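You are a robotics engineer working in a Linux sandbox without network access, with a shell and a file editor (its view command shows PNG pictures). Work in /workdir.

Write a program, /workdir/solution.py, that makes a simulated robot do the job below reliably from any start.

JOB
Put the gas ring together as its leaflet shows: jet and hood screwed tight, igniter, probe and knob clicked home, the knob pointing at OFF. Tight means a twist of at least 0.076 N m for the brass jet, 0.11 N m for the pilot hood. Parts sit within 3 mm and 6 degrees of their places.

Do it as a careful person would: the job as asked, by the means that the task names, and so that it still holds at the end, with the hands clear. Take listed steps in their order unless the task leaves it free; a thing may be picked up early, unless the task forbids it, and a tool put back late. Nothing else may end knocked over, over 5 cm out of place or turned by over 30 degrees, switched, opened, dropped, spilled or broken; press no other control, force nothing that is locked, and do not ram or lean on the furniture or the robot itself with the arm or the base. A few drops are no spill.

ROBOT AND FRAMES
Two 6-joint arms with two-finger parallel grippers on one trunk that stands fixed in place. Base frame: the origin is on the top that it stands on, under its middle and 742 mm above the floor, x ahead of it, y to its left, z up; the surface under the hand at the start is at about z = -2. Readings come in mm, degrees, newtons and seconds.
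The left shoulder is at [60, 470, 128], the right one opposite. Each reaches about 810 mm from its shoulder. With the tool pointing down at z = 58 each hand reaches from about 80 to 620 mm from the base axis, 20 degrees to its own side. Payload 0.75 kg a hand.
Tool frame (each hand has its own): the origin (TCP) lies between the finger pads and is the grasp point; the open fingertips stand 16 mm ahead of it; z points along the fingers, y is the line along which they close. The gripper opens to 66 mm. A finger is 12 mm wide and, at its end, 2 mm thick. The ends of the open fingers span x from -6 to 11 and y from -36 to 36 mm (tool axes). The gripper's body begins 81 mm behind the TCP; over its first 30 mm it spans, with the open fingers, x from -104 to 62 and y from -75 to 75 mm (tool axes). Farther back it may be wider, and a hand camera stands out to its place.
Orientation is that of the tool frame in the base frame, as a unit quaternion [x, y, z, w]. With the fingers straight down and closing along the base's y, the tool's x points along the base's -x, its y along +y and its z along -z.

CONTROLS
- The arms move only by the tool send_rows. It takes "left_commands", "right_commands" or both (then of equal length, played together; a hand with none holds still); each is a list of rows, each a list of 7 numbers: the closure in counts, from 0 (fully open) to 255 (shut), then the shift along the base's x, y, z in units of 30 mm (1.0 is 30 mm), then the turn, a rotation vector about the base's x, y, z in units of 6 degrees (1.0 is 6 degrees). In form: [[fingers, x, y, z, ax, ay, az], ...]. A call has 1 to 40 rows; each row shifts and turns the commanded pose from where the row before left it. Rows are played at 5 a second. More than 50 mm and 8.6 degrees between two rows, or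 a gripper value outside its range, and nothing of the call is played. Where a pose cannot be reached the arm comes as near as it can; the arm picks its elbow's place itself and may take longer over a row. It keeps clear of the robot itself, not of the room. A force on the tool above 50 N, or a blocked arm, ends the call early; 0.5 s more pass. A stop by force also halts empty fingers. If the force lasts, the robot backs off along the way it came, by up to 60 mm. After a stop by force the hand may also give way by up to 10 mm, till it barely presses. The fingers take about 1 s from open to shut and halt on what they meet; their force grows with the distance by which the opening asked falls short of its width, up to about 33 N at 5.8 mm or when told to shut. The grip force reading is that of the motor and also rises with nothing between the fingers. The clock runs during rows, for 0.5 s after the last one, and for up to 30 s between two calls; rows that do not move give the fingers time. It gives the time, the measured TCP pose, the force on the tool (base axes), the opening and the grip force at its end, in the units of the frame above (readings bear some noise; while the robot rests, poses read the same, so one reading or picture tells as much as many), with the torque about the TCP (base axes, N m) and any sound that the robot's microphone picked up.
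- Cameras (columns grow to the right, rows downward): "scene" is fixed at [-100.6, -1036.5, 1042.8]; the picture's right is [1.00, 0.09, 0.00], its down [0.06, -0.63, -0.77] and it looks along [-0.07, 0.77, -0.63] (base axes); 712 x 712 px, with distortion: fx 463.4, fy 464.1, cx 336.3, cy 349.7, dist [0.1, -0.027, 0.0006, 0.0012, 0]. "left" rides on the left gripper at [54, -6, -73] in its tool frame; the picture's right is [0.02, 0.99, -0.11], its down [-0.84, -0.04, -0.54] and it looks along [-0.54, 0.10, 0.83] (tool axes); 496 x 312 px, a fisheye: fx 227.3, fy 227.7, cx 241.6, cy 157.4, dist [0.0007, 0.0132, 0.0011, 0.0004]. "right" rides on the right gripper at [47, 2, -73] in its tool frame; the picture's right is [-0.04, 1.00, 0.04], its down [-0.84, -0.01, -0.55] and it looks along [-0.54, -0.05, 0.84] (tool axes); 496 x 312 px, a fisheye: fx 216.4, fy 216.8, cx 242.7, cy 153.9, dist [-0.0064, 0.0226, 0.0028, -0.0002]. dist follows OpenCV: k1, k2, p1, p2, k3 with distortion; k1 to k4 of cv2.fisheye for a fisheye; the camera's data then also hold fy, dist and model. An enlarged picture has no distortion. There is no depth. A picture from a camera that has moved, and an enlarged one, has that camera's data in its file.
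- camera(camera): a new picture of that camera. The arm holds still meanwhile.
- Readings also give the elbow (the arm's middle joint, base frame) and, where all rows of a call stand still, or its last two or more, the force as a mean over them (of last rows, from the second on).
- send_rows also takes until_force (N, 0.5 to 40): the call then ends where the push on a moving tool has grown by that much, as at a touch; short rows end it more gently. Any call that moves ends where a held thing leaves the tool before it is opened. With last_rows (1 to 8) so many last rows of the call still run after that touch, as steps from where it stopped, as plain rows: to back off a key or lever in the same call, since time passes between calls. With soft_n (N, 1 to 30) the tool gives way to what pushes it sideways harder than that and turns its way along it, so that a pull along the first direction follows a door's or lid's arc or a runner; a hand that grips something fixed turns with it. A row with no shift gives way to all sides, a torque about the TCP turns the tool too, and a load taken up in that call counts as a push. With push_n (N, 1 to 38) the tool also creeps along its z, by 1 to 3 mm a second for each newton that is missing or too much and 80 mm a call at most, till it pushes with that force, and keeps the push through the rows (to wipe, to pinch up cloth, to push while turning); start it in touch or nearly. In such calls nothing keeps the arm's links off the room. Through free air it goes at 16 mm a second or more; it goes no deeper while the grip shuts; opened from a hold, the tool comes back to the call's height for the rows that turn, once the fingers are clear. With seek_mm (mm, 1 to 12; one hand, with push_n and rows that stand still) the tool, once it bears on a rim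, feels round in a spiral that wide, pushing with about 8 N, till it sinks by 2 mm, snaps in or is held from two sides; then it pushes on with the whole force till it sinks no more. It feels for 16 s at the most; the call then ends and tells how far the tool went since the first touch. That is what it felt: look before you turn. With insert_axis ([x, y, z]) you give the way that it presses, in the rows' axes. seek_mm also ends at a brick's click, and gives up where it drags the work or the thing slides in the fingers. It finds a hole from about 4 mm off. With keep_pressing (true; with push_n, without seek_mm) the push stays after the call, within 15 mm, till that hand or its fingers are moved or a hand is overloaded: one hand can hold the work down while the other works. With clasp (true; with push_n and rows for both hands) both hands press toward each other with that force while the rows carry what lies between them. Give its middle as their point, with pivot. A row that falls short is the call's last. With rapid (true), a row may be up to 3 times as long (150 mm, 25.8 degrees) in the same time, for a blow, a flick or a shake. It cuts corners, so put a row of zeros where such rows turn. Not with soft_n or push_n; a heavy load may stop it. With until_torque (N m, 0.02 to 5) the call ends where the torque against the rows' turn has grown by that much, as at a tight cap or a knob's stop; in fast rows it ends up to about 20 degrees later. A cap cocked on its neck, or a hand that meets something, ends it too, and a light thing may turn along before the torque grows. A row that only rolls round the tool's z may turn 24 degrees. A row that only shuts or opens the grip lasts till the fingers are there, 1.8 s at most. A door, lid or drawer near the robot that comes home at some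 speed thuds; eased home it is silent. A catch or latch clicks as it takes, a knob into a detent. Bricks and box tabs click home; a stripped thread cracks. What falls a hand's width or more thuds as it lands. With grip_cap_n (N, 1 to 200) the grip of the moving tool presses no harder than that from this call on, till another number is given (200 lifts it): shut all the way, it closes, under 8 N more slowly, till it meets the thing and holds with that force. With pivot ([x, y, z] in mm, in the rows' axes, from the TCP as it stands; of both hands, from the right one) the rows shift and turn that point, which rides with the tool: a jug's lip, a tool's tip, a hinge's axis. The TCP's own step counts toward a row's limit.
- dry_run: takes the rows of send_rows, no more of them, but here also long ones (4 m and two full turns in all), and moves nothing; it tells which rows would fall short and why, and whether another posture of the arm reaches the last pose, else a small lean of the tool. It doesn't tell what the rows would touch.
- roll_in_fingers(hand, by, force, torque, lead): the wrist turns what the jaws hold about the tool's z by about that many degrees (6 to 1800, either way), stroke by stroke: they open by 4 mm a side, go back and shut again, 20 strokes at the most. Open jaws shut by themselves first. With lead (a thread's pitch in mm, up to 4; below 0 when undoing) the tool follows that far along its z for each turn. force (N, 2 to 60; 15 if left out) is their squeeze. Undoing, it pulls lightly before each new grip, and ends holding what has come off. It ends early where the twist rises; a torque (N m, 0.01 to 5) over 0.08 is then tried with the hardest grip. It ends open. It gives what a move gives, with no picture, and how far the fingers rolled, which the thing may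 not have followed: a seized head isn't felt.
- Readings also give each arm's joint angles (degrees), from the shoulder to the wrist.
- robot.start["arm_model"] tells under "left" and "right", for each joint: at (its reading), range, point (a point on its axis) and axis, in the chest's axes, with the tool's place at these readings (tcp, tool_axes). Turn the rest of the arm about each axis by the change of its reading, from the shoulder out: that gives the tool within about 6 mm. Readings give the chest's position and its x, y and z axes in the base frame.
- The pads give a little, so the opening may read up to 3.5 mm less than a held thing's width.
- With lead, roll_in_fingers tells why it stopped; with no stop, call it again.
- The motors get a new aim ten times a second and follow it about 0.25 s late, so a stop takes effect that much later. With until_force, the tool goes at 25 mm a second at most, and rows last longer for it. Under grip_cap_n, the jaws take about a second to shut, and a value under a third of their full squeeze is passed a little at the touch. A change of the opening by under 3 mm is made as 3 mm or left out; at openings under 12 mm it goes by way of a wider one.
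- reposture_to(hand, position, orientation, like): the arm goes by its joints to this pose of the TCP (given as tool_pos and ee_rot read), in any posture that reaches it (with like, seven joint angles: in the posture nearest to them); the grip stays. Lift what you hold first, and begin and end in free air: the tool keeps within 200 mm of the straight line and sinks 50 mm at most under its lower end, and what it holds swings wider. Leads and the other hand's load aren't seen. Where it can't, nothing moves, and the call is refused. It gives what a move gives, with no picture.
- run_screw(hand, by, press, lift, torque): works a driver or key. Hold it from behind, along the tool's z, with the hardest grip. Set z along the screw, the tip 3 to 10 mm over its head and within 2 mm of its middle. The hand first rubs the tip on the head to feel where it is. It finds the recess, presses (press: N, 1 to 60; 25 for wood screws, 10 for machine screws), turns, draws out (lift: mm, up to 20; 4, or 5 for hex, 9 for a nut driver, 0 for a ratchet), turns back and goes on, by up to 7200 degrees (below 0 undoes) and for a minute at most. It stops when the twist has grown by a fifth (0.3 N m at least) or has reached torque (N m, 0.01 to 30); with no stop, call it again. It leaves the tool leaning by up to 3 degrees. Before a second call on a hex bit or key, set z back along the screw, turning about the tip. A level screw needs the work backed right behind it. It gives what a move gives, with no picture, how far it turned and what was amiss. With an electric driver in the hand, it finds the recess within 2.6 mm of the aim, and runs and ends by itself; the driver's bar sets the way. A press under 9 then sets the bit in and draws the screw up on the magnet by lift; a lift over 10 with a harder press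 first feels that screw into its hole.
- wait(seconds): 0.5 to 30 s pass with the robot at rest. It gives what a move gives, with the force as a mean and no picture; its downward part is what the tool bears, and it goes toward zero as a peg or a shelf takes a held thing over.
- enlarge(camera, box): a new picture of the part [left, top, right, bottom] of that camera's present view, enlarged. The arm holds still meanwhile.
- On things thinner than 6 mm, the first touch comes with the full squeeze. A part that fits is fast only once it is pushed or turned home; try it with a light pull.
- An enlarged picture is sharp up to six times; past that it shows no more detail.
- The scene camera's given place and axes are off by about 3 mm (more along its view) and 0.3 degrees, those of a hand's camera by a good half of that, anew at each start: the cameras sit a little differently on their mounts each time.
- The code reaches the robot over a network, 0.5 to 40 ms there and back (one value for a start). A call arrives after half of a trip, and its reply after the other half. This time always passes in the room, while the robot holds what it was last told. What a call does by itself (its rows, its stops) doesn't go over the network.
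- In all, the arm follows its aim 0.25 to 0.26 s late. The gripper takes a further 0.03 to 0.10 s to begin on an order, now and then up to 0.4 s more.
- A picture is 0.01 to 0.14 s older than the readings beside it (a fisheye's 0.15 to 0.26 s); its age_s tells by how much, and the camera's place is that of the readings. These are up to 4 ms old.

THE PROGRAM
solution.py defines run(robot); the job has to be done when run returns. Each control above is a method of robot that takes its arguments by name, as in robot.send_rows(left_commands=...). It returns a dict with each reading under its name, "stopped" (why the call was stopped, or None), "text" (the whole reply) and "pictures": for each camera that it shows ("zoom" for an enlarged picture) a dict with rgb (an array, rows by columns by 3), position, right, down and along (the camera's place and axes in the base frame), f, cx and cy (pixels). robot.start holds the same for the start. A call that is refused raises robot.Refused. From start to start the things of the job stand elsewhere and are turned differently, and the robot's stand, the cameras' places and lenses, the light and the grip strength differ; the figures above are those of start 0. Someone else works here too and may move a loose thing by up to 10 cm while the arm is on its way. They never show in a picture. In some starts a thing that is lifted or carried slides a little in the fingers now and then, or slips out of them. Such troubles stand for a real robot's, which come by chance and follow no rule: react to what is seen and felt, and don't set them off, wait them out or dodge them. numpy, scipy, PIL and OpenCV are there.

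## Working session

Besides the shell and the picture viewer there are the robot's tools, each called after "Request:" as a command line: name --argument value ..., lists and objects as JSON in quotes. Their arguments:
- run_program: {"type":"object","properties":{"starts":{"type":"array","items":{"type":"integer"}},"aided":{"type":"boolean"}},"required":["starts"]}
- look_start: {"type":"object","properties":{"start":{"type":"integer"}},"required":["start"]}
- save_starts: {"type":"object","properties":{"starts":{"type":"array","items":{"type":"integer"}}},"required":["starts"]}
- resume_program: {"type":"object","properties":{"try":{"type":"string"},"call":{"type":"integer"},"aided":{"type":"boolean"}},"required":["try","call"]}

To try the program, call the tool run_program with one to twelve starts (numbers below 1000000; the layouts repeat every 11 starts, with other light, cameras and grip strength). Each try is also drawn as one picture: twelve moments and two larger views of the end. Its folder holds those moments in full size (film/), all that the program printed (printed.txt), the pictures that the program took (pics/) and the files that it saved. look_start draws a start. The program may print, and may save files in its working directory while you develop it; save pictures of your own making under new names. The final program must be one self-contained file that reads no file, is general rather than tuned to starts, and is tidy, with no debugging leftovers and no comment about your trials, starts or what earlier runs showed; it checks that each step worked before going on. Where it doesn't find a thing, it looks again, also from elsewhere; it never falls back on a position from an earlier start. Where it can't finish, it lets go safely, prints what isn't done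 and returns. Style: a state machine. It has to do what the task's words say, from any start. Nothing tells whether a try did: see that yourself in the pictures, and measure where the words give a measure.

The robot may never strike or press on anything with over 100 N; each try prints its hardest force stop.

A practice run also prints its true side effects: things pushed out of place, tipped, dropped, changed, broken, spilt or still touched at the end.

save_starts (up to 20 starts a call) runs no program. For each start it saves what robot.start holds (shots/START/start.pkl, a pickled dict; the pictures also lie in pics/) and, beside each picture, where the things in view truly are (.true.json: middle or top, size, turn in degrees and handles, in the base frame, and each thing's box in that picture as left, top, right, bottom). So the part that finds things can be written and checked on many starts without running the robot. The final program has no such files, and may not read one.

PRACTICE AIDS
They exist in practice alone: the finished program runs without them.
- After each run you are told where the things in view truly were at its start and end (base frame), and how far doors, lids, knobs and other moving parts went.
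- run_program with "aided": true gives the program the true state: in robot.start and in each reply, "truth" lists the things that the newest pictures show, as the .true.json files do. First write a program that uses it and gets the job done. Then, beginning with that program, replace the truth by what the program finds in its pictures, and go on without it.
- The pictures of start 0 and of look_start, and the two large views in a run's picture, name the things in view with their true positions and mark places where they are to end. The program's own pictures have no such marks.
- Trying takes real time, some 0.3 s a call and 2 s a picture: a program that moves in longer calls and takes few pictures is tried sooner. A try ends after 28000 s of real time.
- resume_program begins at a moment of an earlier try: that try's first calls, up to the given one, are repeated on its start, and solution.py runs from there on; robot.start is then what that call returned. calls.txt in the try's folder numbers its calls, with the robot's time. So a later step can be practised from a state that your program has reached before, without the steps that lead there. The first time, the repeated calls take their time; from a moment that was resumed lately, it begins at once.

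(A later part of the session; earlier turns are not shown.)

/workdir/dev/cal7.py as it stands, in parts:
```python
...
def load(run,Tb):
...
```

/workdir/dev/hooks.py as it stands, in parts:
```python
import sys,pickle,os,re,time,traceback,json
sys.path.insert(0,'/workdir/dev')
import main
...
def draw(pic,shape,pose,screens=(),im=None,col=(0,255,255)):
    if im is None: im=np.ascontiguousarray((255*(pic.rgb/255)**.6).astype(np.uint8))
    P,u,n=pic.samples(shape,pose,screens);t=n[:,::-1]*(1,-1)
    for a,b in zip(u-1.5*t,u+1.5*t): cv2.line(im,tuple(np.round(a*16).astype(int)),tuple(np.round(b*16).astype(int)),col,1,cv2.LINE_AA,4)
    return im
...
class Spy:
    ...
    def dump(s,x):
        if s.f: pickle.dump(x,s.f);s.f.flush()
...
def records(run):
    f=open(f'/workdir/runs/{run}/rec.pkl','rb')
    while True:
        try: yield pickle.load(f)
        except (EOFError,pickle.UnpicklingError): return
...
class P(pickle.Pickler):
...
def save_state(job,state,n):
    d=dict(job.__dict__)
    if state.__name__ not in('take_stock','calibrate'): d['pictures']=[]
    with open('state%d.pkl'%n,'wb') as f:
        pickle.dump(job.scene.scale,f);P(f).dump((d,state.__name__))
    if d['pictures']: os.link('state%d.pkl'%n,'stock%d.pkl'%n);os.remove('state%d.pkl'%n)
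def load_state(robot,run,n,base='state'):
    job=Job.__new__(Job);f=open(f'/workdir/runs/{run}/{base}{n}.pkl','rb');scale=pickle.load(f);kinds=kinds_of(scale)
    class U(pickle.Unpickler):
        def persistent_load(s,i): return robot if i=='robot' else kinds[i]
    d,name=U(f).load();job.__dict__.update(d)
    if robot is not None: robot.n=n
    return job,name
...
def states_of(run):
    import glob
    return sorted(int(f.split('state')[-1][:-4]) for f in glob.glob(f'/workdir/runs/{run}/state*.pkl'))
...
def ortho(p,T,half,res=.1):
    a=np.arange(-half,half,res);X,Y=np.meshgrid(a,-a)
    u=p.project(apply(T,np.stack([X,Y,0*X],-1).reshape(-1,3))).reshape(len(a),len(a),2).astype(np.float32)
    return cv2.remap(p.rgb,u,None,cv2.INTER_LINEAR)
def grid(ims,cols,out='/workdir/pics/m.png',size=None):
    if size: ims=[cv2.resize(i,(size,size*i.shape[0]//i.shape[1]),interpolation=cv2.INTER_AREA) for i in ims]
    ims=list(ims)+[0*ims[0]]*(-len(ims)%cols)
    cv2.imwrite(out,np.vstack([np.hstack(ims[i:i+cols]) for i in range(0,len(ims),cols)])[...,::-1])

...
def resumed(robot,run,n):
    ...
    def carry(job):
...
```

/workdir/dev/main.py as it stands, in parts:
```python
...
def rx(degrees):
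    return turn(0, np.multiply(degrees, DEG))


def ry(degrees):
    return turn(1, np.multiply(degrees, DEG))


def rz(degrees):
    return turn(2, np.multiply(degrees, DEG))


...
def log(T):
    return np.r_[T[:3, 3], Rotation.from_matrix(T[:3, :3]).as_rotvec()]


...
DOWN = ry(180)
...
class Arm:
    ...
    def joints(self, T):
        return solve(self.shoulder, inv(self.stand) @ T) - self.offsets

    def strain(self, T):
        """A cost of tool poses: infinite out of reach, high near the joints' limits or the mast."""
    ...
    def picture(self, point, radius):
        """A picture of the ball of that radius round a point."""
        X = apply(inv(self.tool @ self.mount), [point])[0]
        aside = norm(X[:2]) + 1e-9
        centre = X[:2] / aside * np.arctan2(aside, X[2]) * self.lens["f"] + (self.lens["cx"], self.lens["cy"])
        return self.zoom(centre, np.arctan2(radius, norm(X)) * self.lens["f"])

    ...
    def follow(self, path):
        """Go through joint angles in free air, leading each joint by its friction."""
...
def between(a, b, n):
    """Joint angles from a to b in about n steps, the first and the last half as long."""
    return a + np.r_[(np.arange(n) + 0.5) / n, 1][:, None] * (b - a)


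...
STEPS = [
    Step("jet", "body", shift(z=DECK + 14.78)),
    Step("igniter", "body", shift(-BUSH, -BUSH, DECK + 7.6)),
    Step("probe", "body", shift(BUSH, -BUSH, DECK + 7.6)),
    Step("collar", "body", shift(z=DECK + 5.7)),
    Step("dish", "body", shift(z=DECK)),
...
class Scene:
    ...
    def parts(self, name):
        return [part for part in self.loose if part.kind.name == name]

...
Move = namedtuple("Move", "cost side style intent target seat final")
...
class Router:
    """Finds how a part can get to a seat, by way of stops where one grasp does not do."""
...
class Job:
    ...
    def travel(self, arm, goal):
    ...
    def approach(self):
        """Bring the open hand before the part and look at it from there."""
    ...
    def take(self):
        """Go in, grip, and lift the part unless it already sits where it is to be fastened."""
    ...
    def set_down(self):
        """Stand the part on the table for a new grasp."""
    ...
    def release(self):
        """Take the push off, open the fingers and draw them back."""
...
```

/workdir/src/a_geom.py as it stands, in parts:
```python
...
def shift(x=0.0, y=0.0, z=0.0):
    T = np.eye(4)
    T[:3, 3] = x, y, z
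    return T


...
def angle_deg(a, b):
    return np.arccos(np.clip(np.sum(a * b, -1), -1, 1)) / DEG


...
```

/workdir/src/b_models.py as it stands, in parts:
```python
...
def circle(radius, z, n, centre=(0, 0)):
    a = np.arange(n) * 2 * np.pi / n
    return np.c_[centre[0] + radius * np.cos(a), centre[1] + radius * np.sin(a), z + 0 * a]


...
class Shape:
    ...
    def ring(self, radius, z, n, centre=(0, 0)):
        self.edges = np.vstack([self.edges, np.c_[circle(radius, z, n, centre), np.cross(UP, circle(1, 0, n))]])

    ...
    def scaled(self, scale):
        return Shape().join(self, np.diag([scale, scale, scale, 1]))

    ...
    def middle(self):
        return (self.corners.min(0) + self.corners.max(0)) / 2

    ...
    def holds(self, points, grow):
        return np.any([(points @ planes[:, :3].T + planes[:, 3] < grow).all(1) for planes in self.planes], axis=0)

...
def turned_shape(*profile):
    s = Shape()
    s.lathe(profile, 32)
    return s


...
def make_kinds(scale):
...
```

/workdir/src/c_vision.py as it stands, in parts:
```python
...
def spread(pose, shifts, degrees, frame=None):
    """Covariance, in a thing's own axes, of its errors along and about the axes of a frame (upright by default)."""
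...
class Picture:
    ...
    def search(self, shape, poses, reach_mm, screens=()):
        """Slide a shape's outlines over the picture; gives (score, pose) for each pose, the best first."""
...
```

```bash
cd /workdir && cat > dev/t7.py <<'EOF'
import sys; sys.path.insert(0,'/workdir/dev')
from hooks import *
# usage: run n n n ... -> raw pictures of these calls (next enlarge at or after n)
ims=[]
args=sys.argv[1:]
while args:
    run=args.pop(0);ns=[]
    while args and args[0].isdigit(): ns.append(int(args.pop(0)))
    n0=states_of(run)[0]
    for i,(name,k,r) in enumerate(records(run)):
        if not ns: break
        if name=='enlarge' and n0+i>=ns[0]:
            ns.pop(0);im=np.ascontiguousarray((255*(r['pictures']['zoom']['rgb']/255)**.7).astype(np.uint8))
            cv2.putText(im,'%s %d'%(run[-4:],n0+i),(4,22),0,.7,(255,255,0),2);ims.append(im)
grid(ims,min(len(ims),3 if len(ims) in (5,6,9) else 4),size=400)
EOF
python3 dev/t7.py 033_start1001 1641 1237 033_start1005 195 199 226 229
```

```text
(no output)
```

View /workdir/pics/m.png

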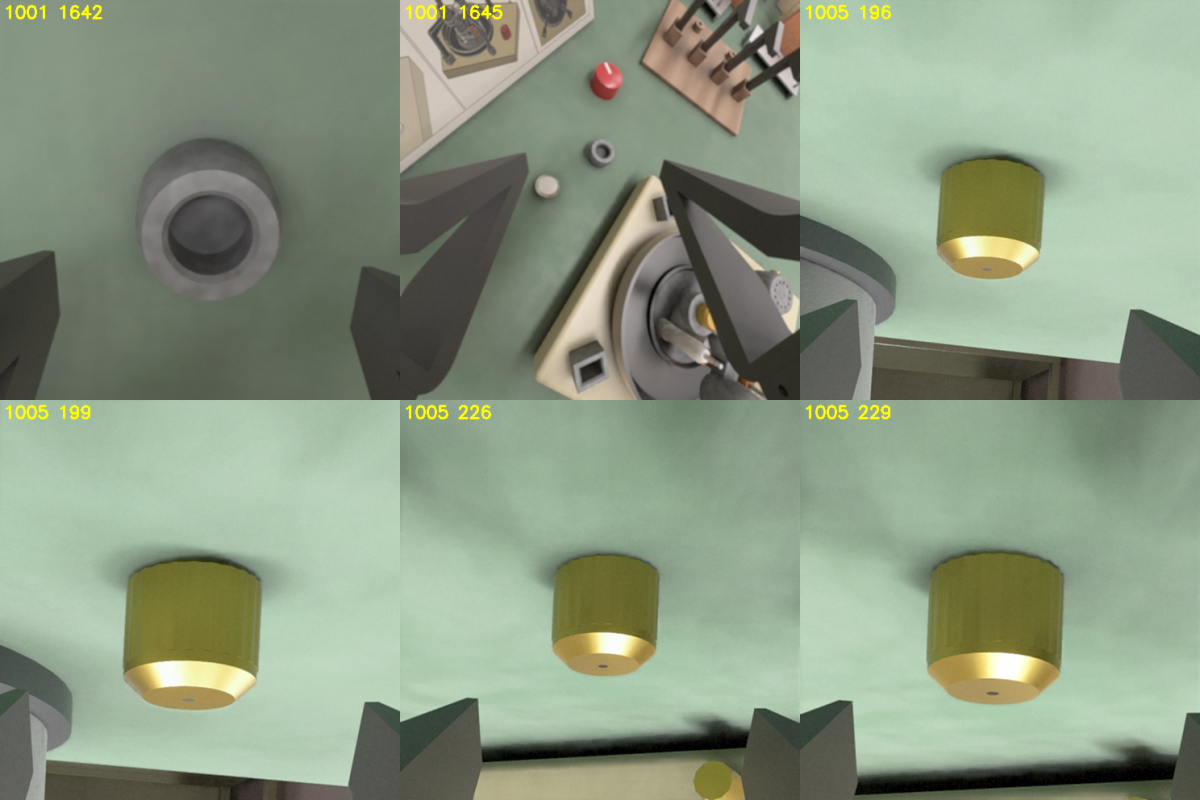

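```bash
cd /workdir && awk '/^PLAN collar/{f=1} f{print} /^> take 8/{exit}' runs/033_start1010/log.txt | grep -v review | cut -c1-150 | head -48; grep -A12 '^> search 214' runs/033_start1010/log.txt | grep -v review| cut -c1-150; grep -A20 '^> search 1409' runs/033_start1010/log.txt | cut -c1-150
```

```text
PLAN collar 3 cost 1.7 L to 3 True lean 1 [177.9  350.78  -3.52] [269.53 163.44  34.48]
> approach 687 798.0 1682
#52   part 0.75 0.21 [-0.09 -0.22  0.14  0.16 -0.37  0.01]
#53   part 0.74 0.0 [ 0.3  -0.21 -0.09 -0.01 -0.1   0.02]
> search 694 804.8 1687
   found collar 0.76 [178.26 349.95  -3.43] [-0.01  0.    1.  ] OK
   found collar 0.75 [178.26 349.95  -3.43] [-0.01  0.    1.  ] 
   found collar 0.74 [177.95 349.91  34.62] [ 0.01 -0.   -1.  ] 
   found collar 0.73 [177.94 349.91  34.62] [ 0.01 -0.   -1.  ] 
   found collar 0.59 [193.01 350.18  12.28] [-0.98 -0.17 -0.04] 
   found collar 0.47 [160.62 352.43  13.29] [0.99 0.13 0.02] 
   found collar 0.47 [160.62 352.47  13.27] [0.99 0.13 0.02] 
   found collar 0.45 [180.46 331.56  15.15] [-0.12  0.99  0.02] 
   found collar 0.43 [180.41 332.32  14.54] [-0.13  0.99  0.01] 
> plan 716 829.4 1725
PLAN collar 3 cost 1.7 L to 3 True lean 0 [178.26 349.95  -3.43] [269.53 163.44  34.48]
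> approach 716 829.4 1725
#54   part 0.74 0.0 [-0.26  0.78 -0.13  0.01  0.45  0.32]
> search 721 859.0 1741
   found collar 0.77 [178.26 349.88  -3.42] [-0.01  0.    1.  ] OK
   found collar 0.75 [178.26 349.87  -3.42] [-0.01  0.    1.  ] 
   found collar 0.75 [177.91 349.84  34.63] [ 0.01 -0.   -1.  ] 
   found collar 0.74 [177.91 349.85  34.62] [ 0.01 -0.   -1.  ] 
   found collar 0.59 [193.01 350.19  12.68] [-0.99 -0.17 -0.04] 
   found collar 0.49 [160.72 351.93  13.68] [0.99 0.13 0.02] 
   found collar 0.44 [180.5  331.38  15.18] [-0.12  0.99  0.02] 
   found collar 0.44 [160.69 351.88  13.66] [0.99 0.13 0.01] 
   found collar 0.4 [180.41 332.27  14.5 ] [-0.12  0.99  0.01] 
> plan 743 883.6 1782
PLAN collar 3 cost 1.7 L to 3 True lean 1 [178.26 349.88  -3.42] [269.53 163.44  34.48]
> approach 743 883.6 1782
#55   part 0.78 0.14 [-0.04  0.88  0.01  0.22  0.41  0.37]
> search 747 904.2 1792
   found collar 0.72 [177.97 351.29  -3.23] [ 0.   -0.02  1.  ] OK
   found collar 0.7 [178.16 350.61  35.27] [-0.    0.02 -1.  ] 
   found collar 0.7 [177.97 351.29  -3.23] [ 0.   -0.02  1.  ] 
   found collar 0.67 [178.16 350.6   35.27] [-0.    0.02 -1.  ] 
   found collar 0.42 [179.42 334.01  15.17] [-0.14  0.99  0.02] 
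   found collar 0.42 [157.36 348.83  15.43] [0.99 0.14 0.01] 
   found collar 0.41 [194.71 354.9   11.97] [-0.99 -0.14 -0.01] 
> plan 770 928.7 1830
PLAN collar 3 cost 1.7 L to 3 True lean 1 [177.97 351.29  -3.23] [269.53 163.44  34.48]
> approach 770 928.7 1830
#56   part 0.78 0.21 [ 0.16 -0.7  -0.42 -0.74 -0.05 -0.05]
#57   part 0.75 0.14 [-0.23 -0.01  0.14 -0.08 -0.03  0.04]
> search 778 964.1 1849
   found collar 0.72 [177.92 351.05  -3.25] [ 0.   -0.01  1.  ] OK
   found collar 0.7 [177.92 351.05  -3.25] [ 0.   -0.01  1.  ] 
> search 214 300.0 1226
   found jet 0.66 [181.15  14.13   9.85] [-0.    0.01 -1.  ] OK
   found jet 0.6 [180.9   14.26  10.49] [-0.    0.01 -1.  ] 
   found jet 0.54 [181.96  13.54  -5.29] [ 0.01 -0.    1.  ] 
   found jet 0.47 [181.86  13.53  -4.84] [0.   0.01 1.  ] 
   found jet 0.46 [185.99   8.99   5.56] [-0.76  0.64 -0.02] 
   found jet 0.44 [187.19  11.4    5.26] [-0.91  0.41 -0.02] 
   found jet 0.43 [175.37  17.67   5.27] [ 0.88 -0.47  0.  ] 
   found jet 0.42 [175.98  19.71   4.36] [ 0.77 -0.64  0.01] 
> plan 236 320.0 1253
PLAN jet 0 cost 39.1 R to None False lean 50 [181.15  14.13   9.85] [114.55 -55.02   4.81]
> search 1409 1649.0 2456
   review support 0.66 [0.5  0.55]
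   review support 0.67 [0.62]
   review support 0.56 [0.6  0.35]
   review knob 0.78 [0.78 0.76]
   review hood 0.73 [0.68 0.62]
   found head 0.43 [532.21 -70.25  10.04] [-0.06 -1.    0.02] 
   found head 0.42 [402.84 -25.14  -2.81] [-0.04 -0.03  1.  ] 
   found head 0.42 [402.96 -25.39  -3.24] [-0.04 -0.01  1.  ] 
   found head 0.61 [578.3   83.43  18.16] [-0.98 -0.18  0.01] OK
   found head 0.58 [563.92  80.69  18.07] [1.   0.08 0.01] 
   found head 0.58 [559.14  80.54   3.88] [ 0.01 -0.01  1.  ] 
   found head 0.57 [577.02  80.04  18.02] [-0.94  0.35  0.  ] 
   found head 0.56 [578.52  82.63  17.95] [-0.94 -0.33  0.01] 
   found head 0.56 [577.8   83.52  18.84] [-0.98 -0.22  0.01] 
   found head 0.56 [565.62  86.37   3.25] [0.01 0.   1.  ] 
   found head 0.55 [563.48  86.71  18.05] [0.53 0.85 0.  ] 
   found head 0.55 [561.48  78.78  18.21] [0.89 0.46 0.01] 
   found head 0.54 [566.79  85.7    3.87] [-0.    0.01  1.  ] 
   found head 0.54 [566.05  83.74  22.14] [ 0.01 -0.   -1.  ] 
   found head 0.54 [556.81  85.65  17.56] [ 0.9  -0.43 -0.  ] 
```

```bash
cd /workdir && python3 dev/t7.py 033_start1010 242 693 720 1329 1408 1425; grep -B12 '^> search 1409' runs/033_start1010/log.txt | cut -c1-150;  grep -A16 '^> search 1330' runs/033_start1010/log.txt | cut -c1-150
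```

```text
   SEAT head [ 0.71 -0.29  0.45  0.  ]
> fasten 1396 1627.1 2440
> release 1396 1627.1 2440
> check 1401 1631.1 2443
#128   body 0.64 [ 0.03 -0.08  0.07  0.02  0.07 -0.05]
   base 0.53 [ 0.17  0.09  0.02 -0.    0.01 -0.15]
#129   part 0.77 0.71 [-0.26  0.37 -0.83  0.05  0.   -0.  ]
   CHECK head [ 0.45 -0.83  0.05  0.  ] [ 0.55 -0.17]
> plan 1404 1632.1 2445
PLAN head 7 cost 29.4 R to None False lean 51 [402.54 -23.65  13.76] [113.57 -56.06  10.49]
> approach 1404 1632.1 2446
#130   part 0.4 0.57 [ 2.07  1.78  0.7   0.07 -0.18 -0.  ]
> search 1409 1649.0 2456
> search 1330 1561.4 2372
   review support 0.66 [0.56]
   review support 0.67 [0.66]
   review support 0.55 [0.46 0.6 ]
   review support 0.65 [0.5  0.62]
   review knob 0.78 [0.76]
   found head 0.49 [402.54 -23.65  13.76] [ 0.01 -0.01 -1.  ] OK
   found head 0.48 [402.49 -26.05  -3.67] [-0.03  0.05  1.  ] 
   found head 0.48 [402.77 -23.77  13.82] [ 0.01 -0.02 -1.  ] 
   found head 0.47 [402.28 -25.83  -2.41] [-0.03  0.04  1.  ] 
> plan 1351 1580.5 2398
PLAN head 8 cost 3.3 L to 8 True lean 20 [ 193.85 -149.54   -4.73] [307.65 168.16  83.44]
> approach 1351 1580.5 2399
#122   part 0.78 0.86 [-1.1  -0.29 -0.7  -0.25  0.34 -0.  ]
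#123   part 0.74 0.86 [-0.14 -0.34  0.07 -0.41  0.3  -0.  ]
> take 1358 1596.8 2408
   at part -0.2 [-0.34 -0.07  0.21 -0.23 -0.06 -0.  ] [-0.3  0.3  3.1]
```

View /workdir/pics/m.png

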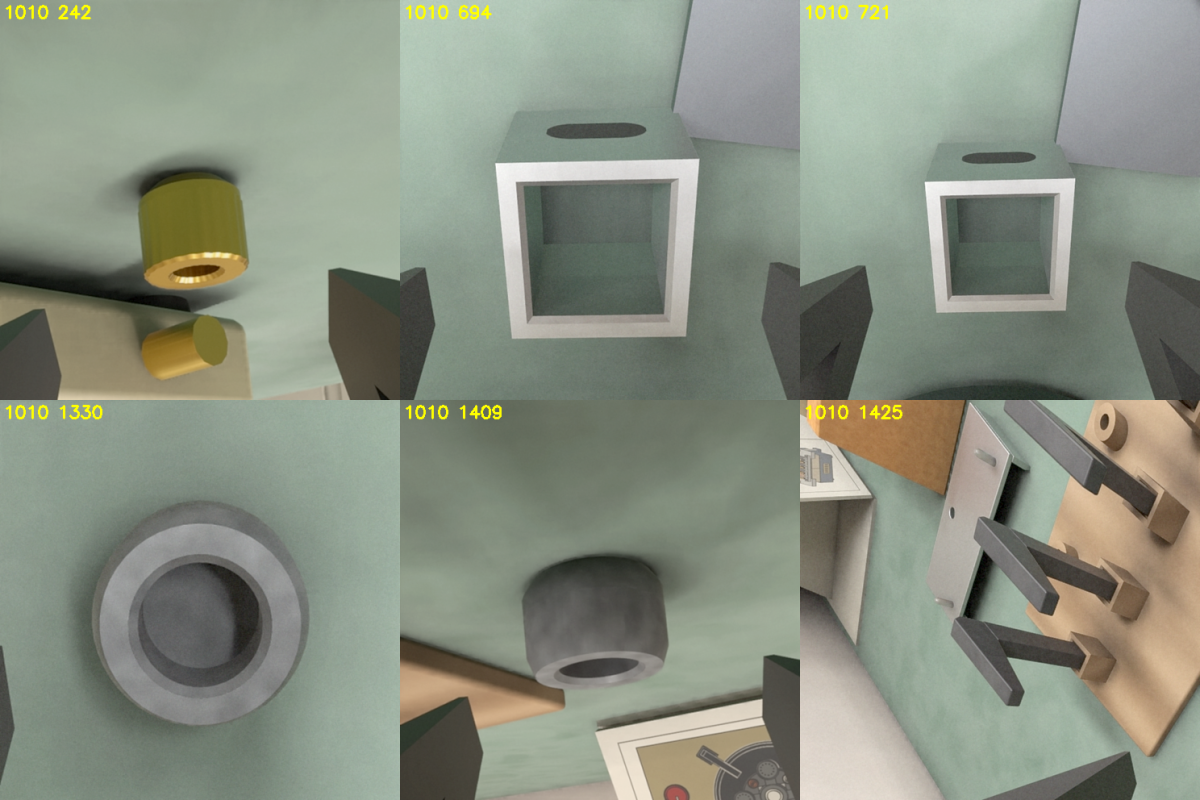

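```bash
cd /workdir && awk '/^> search 808/{f=1} f{print} /^PLAN dish/{exit}' runs/033_start1010/log.txt | grep -v -e review -e found | cut -c1-130 | head -60
```

```text
> search 808 1014.7 1897
> plan 830 1039.2 1933
PLAN collar 3 cost 32.0 L to None False lean 49 [178.01 350.18  34.64] [133.44 -36.34  13.14]
> approach 830 1039.2 1933
#60   part 0.8 0.29 [ 0.28 -0.18 -0.12  0.14 -0.66 -0.43]
#61   part 0.81 0.29 [-0.06 -0.13  0.17  0.02  0.04  0.04]
> take 838 1068.3 1948
   at part 0.3 [-0.43 -0.32 -0.34  0.11 -0.04 -0.02] [ 3.1 -0.9  3.8]
#62   held 0.73 33.2 [ 0.32  0.03  0.6   0.   -0.   -0.01]
> carry 851 1078.5 1956
> set_down 853 1087.5 1964
#63   held 0.79 33.2 [-0.3  -0.01  0.67 -0.11  1.62 -0.08]
   set [ 0.08 -0.9  -0.02  0.22  0.32 -0.09] [0.3 1.8 6.3]
> release 865 1096.7 1972
> plan 872 1102.0 1975
PLAN collar 3 cost 11.9 R to 3 True lean 40 [134.09 -36.97  13.22] [269.53 163.44  34.48]
> approach 872 1102.0 1975
#64   part 0.63 1.0 [ 0.18 -0.82  0.09 -0.16 -0.41  0.03]
#65   part 0.62 1.0 [-0.12 -0.03  0.07 -0.01 -0.02  0.05]
> take 880 1122.9 1988
   at part 0.1 [ 0.5  -0.2  -0.06 -0.15  0.06  0.31] [-0.5 -6.5  2.7]
#66   held 0.7 33.2 [ 0.41  0.04  0.37  0.34  0.02 -0.24]
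> carry 893 1132.6 1995
> seat 895 1142.8 2004
#67   held 0.67 33.2 [ 1.38  0.02  3.03 -0.2  -1.92  0.11]
#68   body 0.72 [-0.36 -0.34 -0.21  0.01 -0.   -0.01]
   base 0.74 [-0.01  0.03 -0.01 -0.03 -0.01  0.01]
   entry [-0.18 -1.13  9.68  0.07 -0.39  0.26] [ -6.2 -11.5   0.6]
   stuck [ 0.43 -1.8  -9.47] [-0.3 -4.8 10.6]
   down [-1.84 -0.25  9.17 -0.34  0.56  0.17] [-0.3 -4.8 10.6] 2
#69   held 0.66 33.2 [ 0.01  0.01  0.05 -0.09  0.12  0.03]
   SEAT collar [1.84 9.03 0.66 0.14]
#70   held 0.67 33.2 [-0.01 -0.    0.02  0.02 -0.03  0.01]
#71   body 0.71 [ 0.13 -0.22  0.07  0.01  0.02  0.02]
   base 0.74 [-0.03  0.02 -0.   -0.03 -0.01  0.02]
   entry [ 0.26  0.03 10.58  0.01 -0.19 -0.14] [1.5 0.7 3.1]
   down [ 0.26  0.42  0.06 -0.21  0.01 -0.01] [-1.2 -2.9  3.9] 2
#72   held 0.72 33.2 [ 0.01 -0.04 -0.06 -0.04  0.02 -0.02]
   SEAT collar [0.56 0.1  0.22 0.03]
> fasten 955 1184.8 2047
> release 955 1184.8 2047
> check 962 1190.4 2050
#73   body 0.66 [ 0.09  0.34 -0.02  0.04  0.   -0.04]
   base 0.75 [-0.01 -0.21 -0.21  0.03 -0.01 -0.01]
#74   part 0.75 1.0 [-0.05  0.4   0.2   0.02  0.02  0.07]
   CHECK collar [0.41 0.2  0.03 0.07] []
> plan 965 1191.4 2052
PLAN dish 4 cost 0.0 L to 4 True lean 0 [322.07 365.34  -3.88] [269.67 163.84  28.27]
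```

```bash
cd /workdir && python3 dev/t7.py 033_start1010 834 838 876 880 964 1100
```

```text
(no output)
```

View /workdir/pics/m.png

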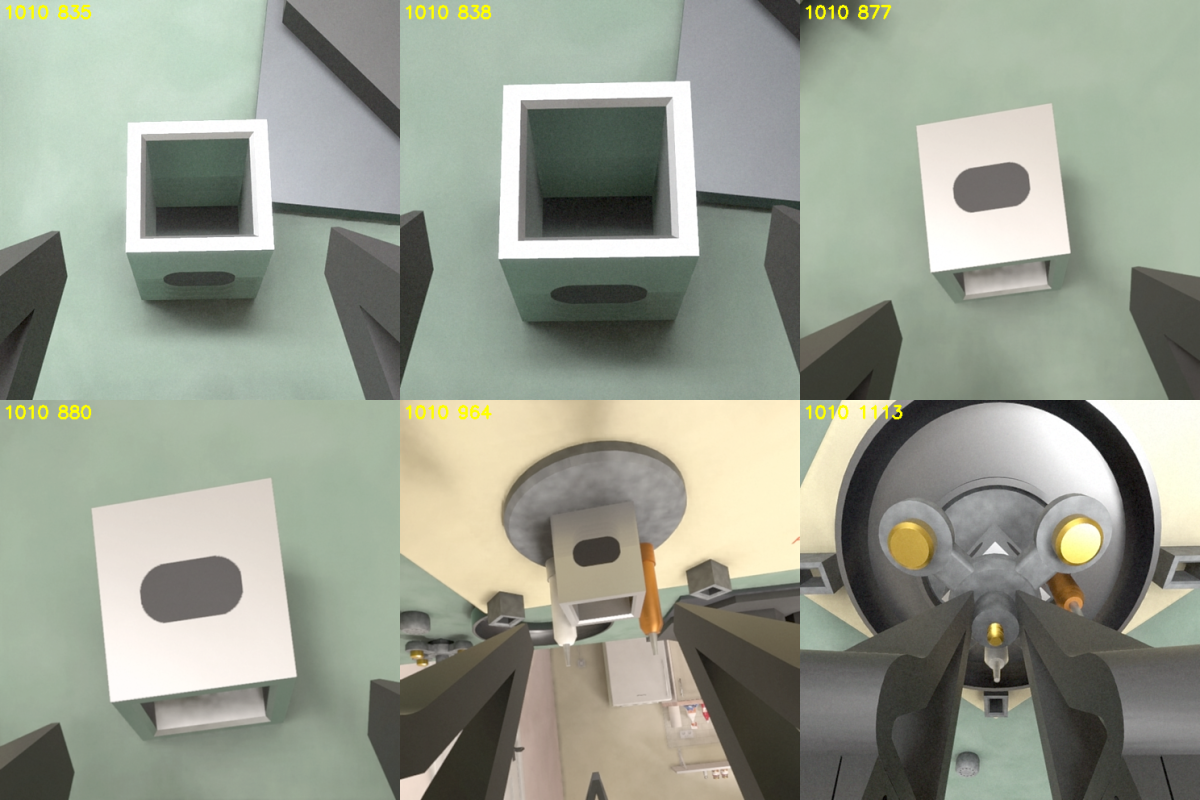

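```bash
cd /workdir && grep -m3 '^> plan' runs/033_start22/log.txt; grep -m22 'found' runs/033_start22/log.txt | grep OK | cut -c1-60
cat > solution.py <<'EOF'
import sys; sys.path.insert(0,'/workdir/dev')
from hooks import *
@quiet
def run(robot):
    job=resumed(robot,'033_start22',N0);out={}
    for name in ('hood','knob','jet','head','cross'):
        part=min(job.scene.parts(name),key=lambda p:abs(p.middle[1]-250));step=[i for i,s in enumerate(STEPS) if s.name==name][0]
        r=Router(job.scene,job.arms,part);take,turns=r.holds(part.pose);side,style=np.unravel_index(take.argmin(),take.shape)
        kind=part.kind;job.part=part;job.step=step
        job.move=Move(0,side,style,kind.turns[turns[side,style]]@kind.grasps[style],part.pose,None,False)
        job.approach();job.take();job.move=job.move._replace(target=part.pose)
        arm,other=job.arms[side],job.arms[1-side];s=np.sign(arm.shoulder[1])
        show=shift(300,s*110,340)@rz(-s*60)@ry(-85)@DOWN
        job.travel(arm,shift(300,s*150,260)@DOWN);arm.follow(between(arm.q,arm.joints(show),16))
        P=job.held_pose;point=P[:3,3]
        cams=np.array([shift(*point)@rz(h)@ry(180-sl)@rz(ro)@shift(z=-170)@rx(-12) for h in range(0,360,10) for sl in (50,60,70,80,90) for ro in range(0,360,30)])
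        tools=cams@inv(other.mount);ok=other.strain(tools)<.6;tools,cams=tools[ok],cams[ok]
        ang=angle_deg(cams[:,:3,2],P[:3,2]);home=other.q.copy();job.parked.discard(other);out[name]=[]
        far=norm(tools[:,:3,3]-other.shoulder,axis=1)
        for want in (10,50):
            k=(abs(ang-want)+far/20+abs(other.joints(tools)-other.q).max(1)*3).argmin();print(name,ang[k],tools[k][:3,3])
            other.follow(between(other.q,other.joints(tools[k]),25))
            out[name].append((other.picture(point,kind.shape.radius+8),P))
        other.follow(between(other.q,home,25));job.parked.add(other)
        arm.follow(between(arm.q,arm.joints(shift(300,s*150,260)@DOWN),16))
        job.carry();job.set_down();job.release()
        with open('under.pkl','wb') as f: hooks_P(f).dump(out)
import hooks;hooks_P=hooks.P
N0=int([l for l in open('/workdir/runs/033_start22/log.txt') if l.startswith('> plan')][0].split()[2])
EOF
```

```text
> plan 181 228.6 1153
> plan 252 334.2 1244
> plan 294 377.2 1289
   found dish 0.74 [295.66 441.12  -1.13] [-0.  0.  1.] OK
   found cross 0.64 [441.41 376.46   0.26] [-0.01 -0.02  1. 
   found collar 0.74 [470.55 503.14  -1.48] [-0.02 -0.01  1.
   found support 0.7 [ 445.05 -113.47    5.59] [-0.03  0.01 
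   found support 0.68 [ 489.97 -100.66    5.38] [-0.03  0.01
   found support 0.63 [ 356.06 -140.85    4.71] [-0.03  0.02
   found support 0.55 [ 397.36 -127.39    5.93] [0.01 0.02 1
   found knob 0.77 [498.35  42.81  -1.9 ] [ 0.01 -0.    1.  
   found probe 0.68 [ 469.77 -192.07    6.58] [-0.01 -0.    
   found igniter 0.63 [ 406.14 -208.02    7.27] [-0.  0.  1.
   found head 0.63 [428.71 233.29  -1.8 ] [-0.02  0.02  1.  
   found head 0.61 [566.78 437.65  -2.  ] [-0.02 -0.01  1.  
   found head 0.6 [132.31 -33.26  -1.95] [-0.02 -0.01  1.  ]
   found head 0.59 [449.52  94.1   -2.12] [-0.02 -0.01  1.  
   found hood 0.69 [459.4  182.72  -1.68] [ 0. -0.  1.] OK
```

Request:
resume_program --try "033_start22" --call 181

```text
start 22: the program ran to its end; ended at 596 s after 242 calls; force stops 0; side effects: none; picture: runs/034_start22/film.png
truly, at the start (base frame, mm): gas ring body middle [250.0, 175.0, 25.0], turned -174.0 degrees; air collar middle [467.0, 501.0, 17.0], turned -120.0 degrees; burner dish middle [293.0, 440.0, 10.0], turned 9.0 degrees; burner cross middle [438.0, 374.0, 20.0], turned -86.0 degrees; burner head middle [425.0, 232.0, 7.0], turned 129.0 degrees; burner head middle [564.0, 435.0, 7.0], turned 26.0 degrees; burner head middle [127.0, -34.0, 7.0], turned -96.0 degrees; burner head middle [445.0, 92.0, 7.0], turned -91.0 degrees; pan support middle [343.0, -123.0, 49.0], turned -74.0 degrees; pan support middle [388.0, -110.0, 49.0], turned -74.0 degrees; pan support middle [433.0, -97.0, 49.0], turned -74.0 degrees; pan support middle [477.0, -84.0, 49.0], turned -74.0 degrees; brass jet middle [214.0, -37.0, 6.0], turned 117.0 degrees; pilot hood middle [456.0, 181.0, 5.0], turned -119.0 degrees; spark igniter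 middle [401.0, -210.0, 33.0], turned -13.0 degrees; flame probe middle [464.0, -195.0, 33.0], turned -4.0 degrees
truly, at the end (base frame, mm): gas ring body middle [250.0, 175.0, 25.0], turned -174.0 degrees; air collar middle [467.0, 501.0, 17.0], turned -120.0 degrees; burner dish middle [293.0, 440.0, 10.0], turned 9.0 degrees; burner cross middle [436.0, 436.0, 20.0], turned -84.0 degrees; burner head middle [425.0, 231.0, 7.0], turned 169.0 degrees; burner head middle [564.0, 435.0, 7.0], turned 26.0 degrees; burner head middle [127.0, -34.0, 7.0], turned -96.0 degrees; burner head middle [445.0, 92.0, 7.0], turned -91.0 degrees; pan support middle [343.0, -123.0, 49.0], turned -74.0 degrees; pan support middle [388.0, -110.0, 49.0], turned -74.0 degrees; pan support middle [433.0, -97.0, 49.0], turned -74.0 degrees; pan support middle [477.0, -84.0, 49.0], turned -74.0 degrees; brass jet middle [214.0, -38.0, 6.0], turned 125.0 degrees; pilot hood middle [456.0, 182.0, 5.0], turned 146.0 degrees; spark igniter middle [401.0, -210.0, 33.0], turned -13.0 degrees; flame probe middle [464.0, -195.0, 33.0], turned -4.0 degrees
            'at least two-dimensional' % a.ndim)
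numpy.linalg.LinAlgError: 0-dimensional array given. Array must be at least two-dimensional
```

```bash
cd /workdir && grep -v '^#' runs/034_start22/log.txt | cut -c1-140 | head -24; cat > dev/t8.py <<'EOF'
import sys; sys.path.insert(0,'/workdir/dev')
from hooks import *
class U(pickle.Unpickler):
    def persistent_load(s,i): return None
out=U(open('/workdir/runs/034_start22/under.pkl','rb')).load()
job,_=load_state(None,'033_start22',181);print(job.scene.scale)
if __name__=='__main__':
    ims=[]
    for k in (0,1):
        for name,L in out.items():
            p,P=L[k];ims.append(draw(p,make_kinds(job.scene.scale)[name].shape,P))
    grid(ims,4,size=440)
EOF
python3 dev/t8.py
```

```text
   part 0.73 1.0 [-0.14  0.52 -0.06 -0.1  -0.38 -0.  ]
   part 0.67 1.0 [-0.02 -0.26 -0.1  -0.02  0.08 -0.  ]
   at part 0.0 [ 0.55 -0.01 -0.02  0.16  0.02  0.04] [ 1.2 -1.1  3. ]
   held 0.74 21.1 [ 0.07  0.1  -0.3  -0.29 -0.09 -0.  ]
hood 11.085003107015435 [334.93  23.77 379.77]
hood 50.918902093816804 [316.96  10.96 353.34]
   held 0.65 20.8 [ 0.4   0.03  1.8   0.08  0.29 -0.  ]
   set [-0.94 -0.11  0.19  0.13  0.05  0.17] [-6.1  4.6  6.8]
   part 0.76 0.93 [ -0.38  -0.22   1.07  -0.37   0.09 -23.75]
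   at part -0.7 [-0.4  -0.16  0.68  0.14  0.05 -0.69] [-9.8 10.6 -0.8]
   held 0.76 32.2 [-0.23  0.07  0.71  0.45  0.06  0.31]
knob 9.693048658169236 [340.36  13.7  317.5 ]
knob 49.70579917553195 [319.38   5.45 331.75]
   held 0.76 32.2 [-0.06  0.01  0.11 -0.3   0.09  0.15]
   set [ 1.04 -1.14 -0.39 -0.41 -0.58 -0.16] [ 3.5 -3.7  5.9]
   part 0.75 1.0 [ 0.09  0.5  -0.95 -0.23  0.16  0.  ]
   part 0.74 0.93 [-0.1  -0.03  0.57 -0.1   0.12  0.  ]
   at part 0.1 [ 1.51 -0.02 -0.07 -0.08  0.37 -0.33] [-2.1  3.5  1.3]
   held 0.74 16.4 [-0.12  0.26  0.14 -0.2  -0.4  -0.  ]
jet 10.152673487292413 [333.23  17.13 382.11]
jet 50.147065531074794 [315.27   4.32 355.68]
   held 0.75 16.1 [-0.08 -0.11 -0.21  0.09 -0.29  0.  ]
   set [ 0.03 -1.28  0.04 -0.47 -0.23  0.12] [ 0.5 -0.7  8.5]
   part 0.69 1.0 [-0.06  0.25 -0.91  0.74  0.71  0.  ]
0.9948221439205747
```

View /workdir/pics/m.png

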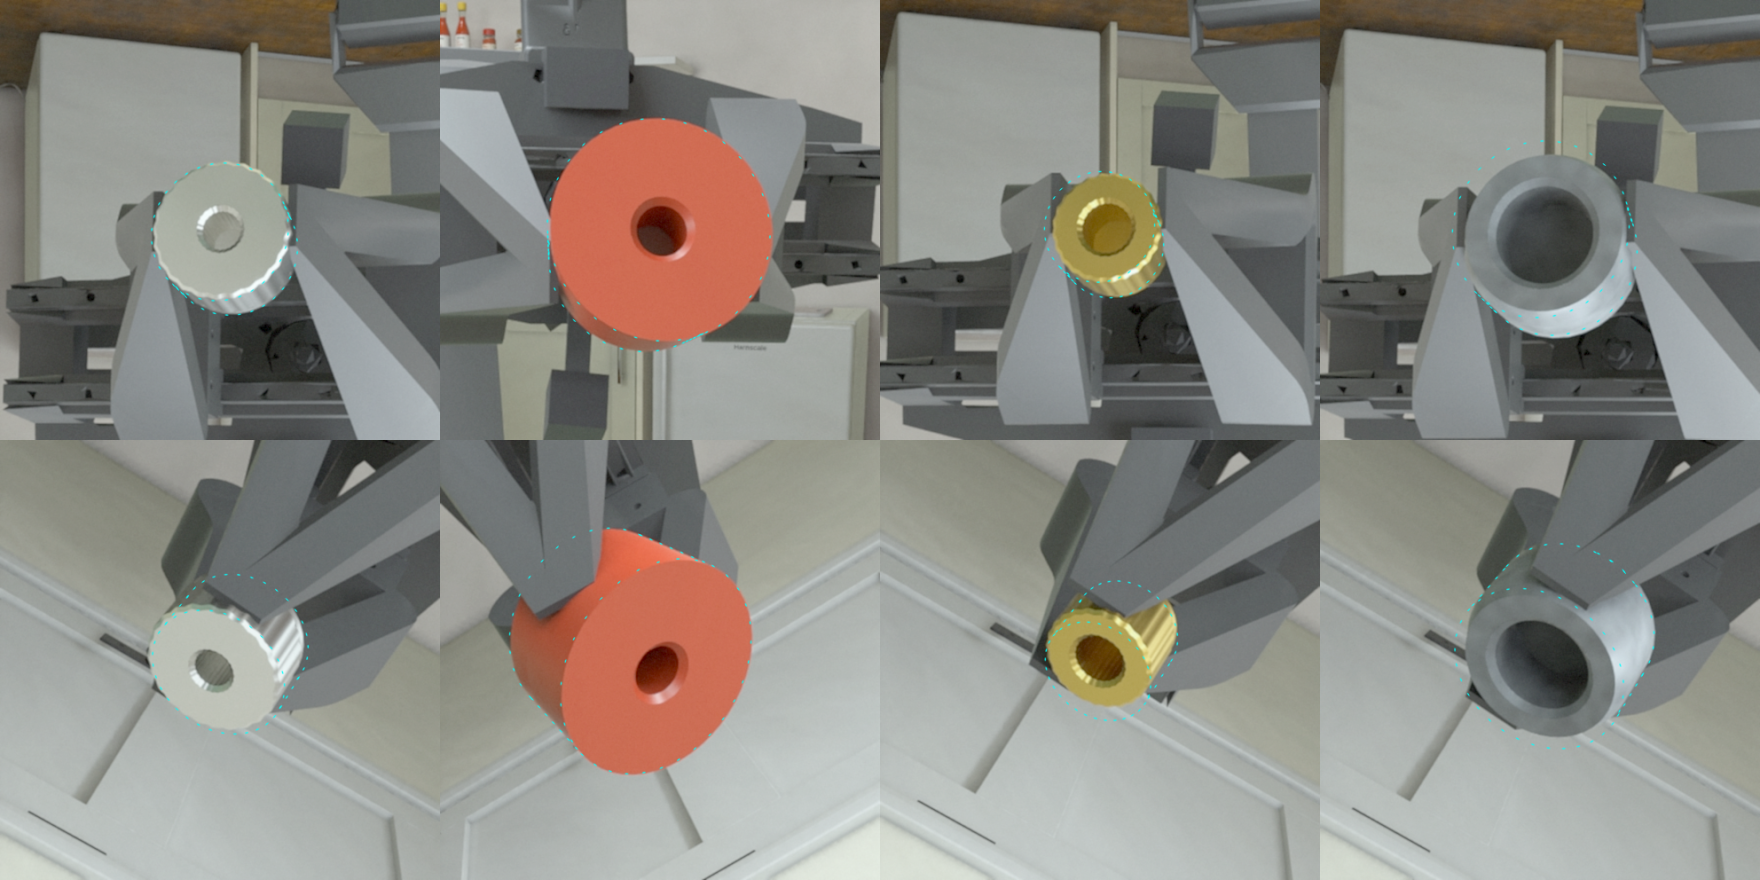

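```bash
cd /workdir && cat > dev/t9.py <<'EOF'
from t8 import *
s=job.scene.scale
def build(name,x):
    top={'hood':[(11.05,11.15),(8.42,13.8)],'knob':[(16.28,19.6)],'jet':[(8.8,12.7),(6.14,15.1)],'head':[(14.15,14.7),(12.23,17.8)]}[name]
    sh=turned_shape(*([(17.7,0)] if name=='knob' else [(x[0],0),(top[0][0],x[1])]),*top);sh.ring(x[2],0,32);sh.ring(x[3],0,32)
    return sh.scaled(s)
X={'hood':[10.3,1,3.9,3.1],'knob':[0,0,5,4],'jet':[8,1,4.8,4],'head':[12.5,3.5,8.7,7.7]}
ims=[]
for name,L in out.items():
    for p,P in L:
        sh=build(name,X[name]);f=p.fit(sh,P,spread(P,(1.5,1.5,1.5),(1,1,1)),p.search(sh,[P],5)[0][1]);print(name,f.score,err(P,f.pose))
        im=ortho(p,f.pose,19*s,38*s/440)
        for r in range(2,19,2):
            for a in range(0,360,45): cv2.circle(im,(int(220+r*440/38*np.cos(a*DEG)),int(220+r*440/38*np.sin(a*DEG))),1,(0,0,255) if r%10 else (0,255,0),-1)
        ims.append(im if p is L[0][0] else cv2.resize(draw(p,sh,f.pose)[98:398,98:398],(440,440)))
grid(ims[::2]+ims[1::2],4)
EOF
cd dev && python3 t9.py
```

```text
0.9948221439205747
hood 0.6177643278020492 [ 0.19 -0.37 -0.11 -0.61  0.02 -0.  ]
hood 0.4944067122723383 [ 0.84 -1.27 -1.57 -0.72 -0.25 -0.01]
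knob 0.6537730916723837 [ 0.07 -0.32  0.01  0.35 -0.8   0.01]
knob 0.5495260090451135 [-0.06 -0.11 -0.29 -0.21 -0.15 -0.  ]
jet 0.633058938605926 [-0.39 -0.82  1.93 -0.33 -0.76  0.  ]
jet 0.4930933324406321 [-0.97 -0.85  1.12 -0.77 -0.08 -0.  ]
head 0.4907435963165072 [ 0.49 -0.48  1.48 -0.3  -1.51 -0.  ]
head 0.41558803085836765 [-0.08 -0.04  0.7  -0.42 -0.42 -0.01]
```

View /workdir/pics/m.png

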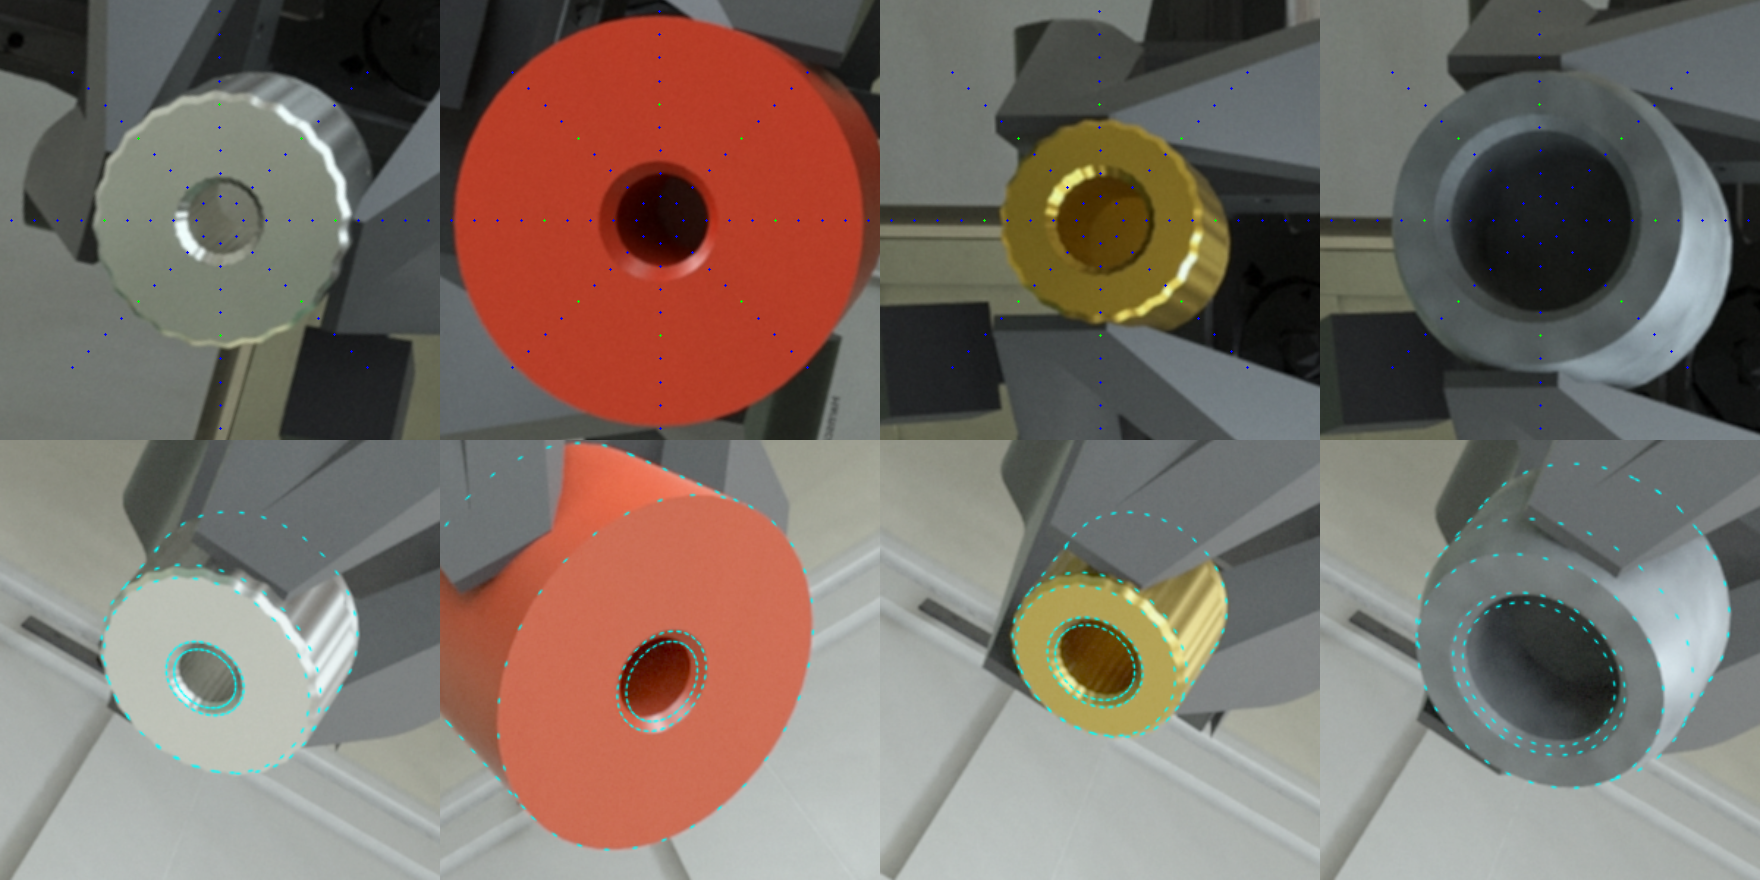

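```bash
cd /workdir && for f in runs/0*/log.txt; do awk -v f=$f '/^PLAN/{p=$2" "$3" "$6} /^> /{s=$2} /send_rows.*left the tool/{print f,p,s,substr($0,6,45)}' $f; done; echo; for f in runs/0*/log.txt; do awk -v f=$f '/^PLAN/{p=$2" "$3" "$6} /^> search/{if(s=="approach" && sc<0.3)print f,p,$3,sc} /^> /{s=$2} / part 0/{sc=$3}' $f; done
```

```text
runs/025_start18/log.txt igniter 1 L recover  [541 send_rows] ['stopped in row 14 (left ha
runs/026_start1/log.txt dish 4 L carry  [695 send_rows] ['stopped in row 5 (left han
runs/026_start1/log.txt head 6 L carry  [1005 send_rows] ['stopped in row 5 (left ha
runs/033_start1001/log.txt cross 5 L carry  [925 send_rows] ['stopped in row 5 (left han
runs/033_start25/log.txt head 6 L carry  [824 send_rows] ['stopped in row 6 (left han

runs/025_start1/log.txt jet 0 L 185 0.0
runs/033_start1001/log.txt head 8 R 1613 0.27
runs/033_start1005/log.txt jet 0 L 166 0.0
runs/033_start1011/log.txt jet 0 L 184 0.0
runs/033_start22/log.txt knob 15 L 1553 0.0
```

```bash
cd /workdir && grep -c '^> carry' runs/0*/log.txt | awk -F: '{s+=$2} END{print s}'; for r in 1005 1007 1011; do tail -22 runs/033_start$r/log.txt | grep -v review | cut -c1-130 | tail -13; done
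```

```text
315
   found support 0.51 [ 264.94 -116.98    5.04] [0.04 0.06 1.  ] OK
   found support 0.51 [ 367.32 -126.73    1.81] [-0.04 -0.01  1.  ] 
   found support 0.46 [ 342.35 -112.32    2.27] [-0.    0.04  1.  ] 
   found support 0.45 [ 308.37 -110.03    4.23] [-0.   -0.01  1.  ] 
   found igniter 0.55 [ 311.11 -163.41    7.65] [-0.18  0.98 -0.01] OK
   found igniter 0.54 [ 301.22 -115.44    7.33] [ 0.17 -0.99 -0.  ] 
   found igniter 0.53 [ 311.22 -163.4     7.59] [-0.18  0.98 -0.  ] 
   found igniter 0.5 [ 301.66 -117.78    8.24] [ 0.1  -0.99  0.02] 
   found igniter 0.48 [ 302.12 -117.94    7.95] [ 0.1  -1.    0.02] 
> plan 726 872.4 1781
plan: no way is left to get the igniter to its seat
> finish 726 872.4 1781
Not done: igniter, probe, collar, dish, cross, head, head, head, head, hood, support, support, support, support, knob.
   at part -1.4 [-0.13 -0.02  1.36 -0.01 -0.06  0.09] [2.6 0.8 3.3]
#34   held 0.66 10.2 [-0.05  0.09 -0.31 -0.05 -0.1  -0.01]
> carry 534 608.4 1504
DROP probe 6 37 [ 410.77 -221.81  123.82]
carry: dropped on purpose
> recover 536 612.5 1507
> search 537 613.8 1508
   found probe 0.68 [ 400.8  -239.38   10.7 ] [ 0.39  0.92 -0.01] OK
   found probe 0.68 [ 400.8  -239.38   10.7 ] [ 0.39  0.92 -0.01] 
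> plan 561 636.2 1531
plan: no way is left to get the probe to its seat
> finish 561 636.2 1531
Not done: probe, collar, dish, cross, head, head, head, head, hood, support, support, support, support, knob.
   found support 0.47 [513.88 -81.56   4.74] [-0.01  0.02  1.  ] OK
   found support 0.45 [525.91 -59.28   6.38] [-0.01  0.02  1.  ] 
   found support 0.45 [525.93 -59.23   6.36] [-0.01  0.02  1.  ] 
   found igniter 0.58 [ 453.14 -160.21   10.98] [-0.83  0.56  0.  ] OK
   found igniter 0.58 [ 453.13 -160.2    10.91] [-0.83  0.56  0.  ] 
   found igniter 0.54 [712.82 177.87  11.46] [-0.3   0.95  0.01] 
   found igniter 0.51 [718.5  279.24  11.57] [-0.45 -0.9   0.01] 
   found igniter 0.47 [694.58 196.57  11.63] [0.53 0.85 0.01] 
   found igniter 0.46 [702.41 186.69  11.36] [ 0.31  0.95 -0.  ] 
> plan 664 883.3 1745
plan: no way is left to get the igniter to its seat
> finish 664 883.3 1745
Not done: igniter, probe, collar, dish, cross, head, head, head, head, hood, support, support, support, support, knob.
```

```bash
cd /workdir && cat > dev/t10.py <<'EOF'
import sys; sys.path.insert(0,'/workdir/dev')
from hooks import *
ims=[]
for run in ('033_start1005','033_start1007','033_start1011'):
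    L=[]
    for name,k,r in records(run):
        if name=='enlarge': L=(L+[r['pictures']['zoom']['rgb']])[-15:]
    ims+=[L[4],L[9],L[14]]
grid(ims,3,size=400)
EOF
python3 dev/t10.py
```

```text
(no output)
```

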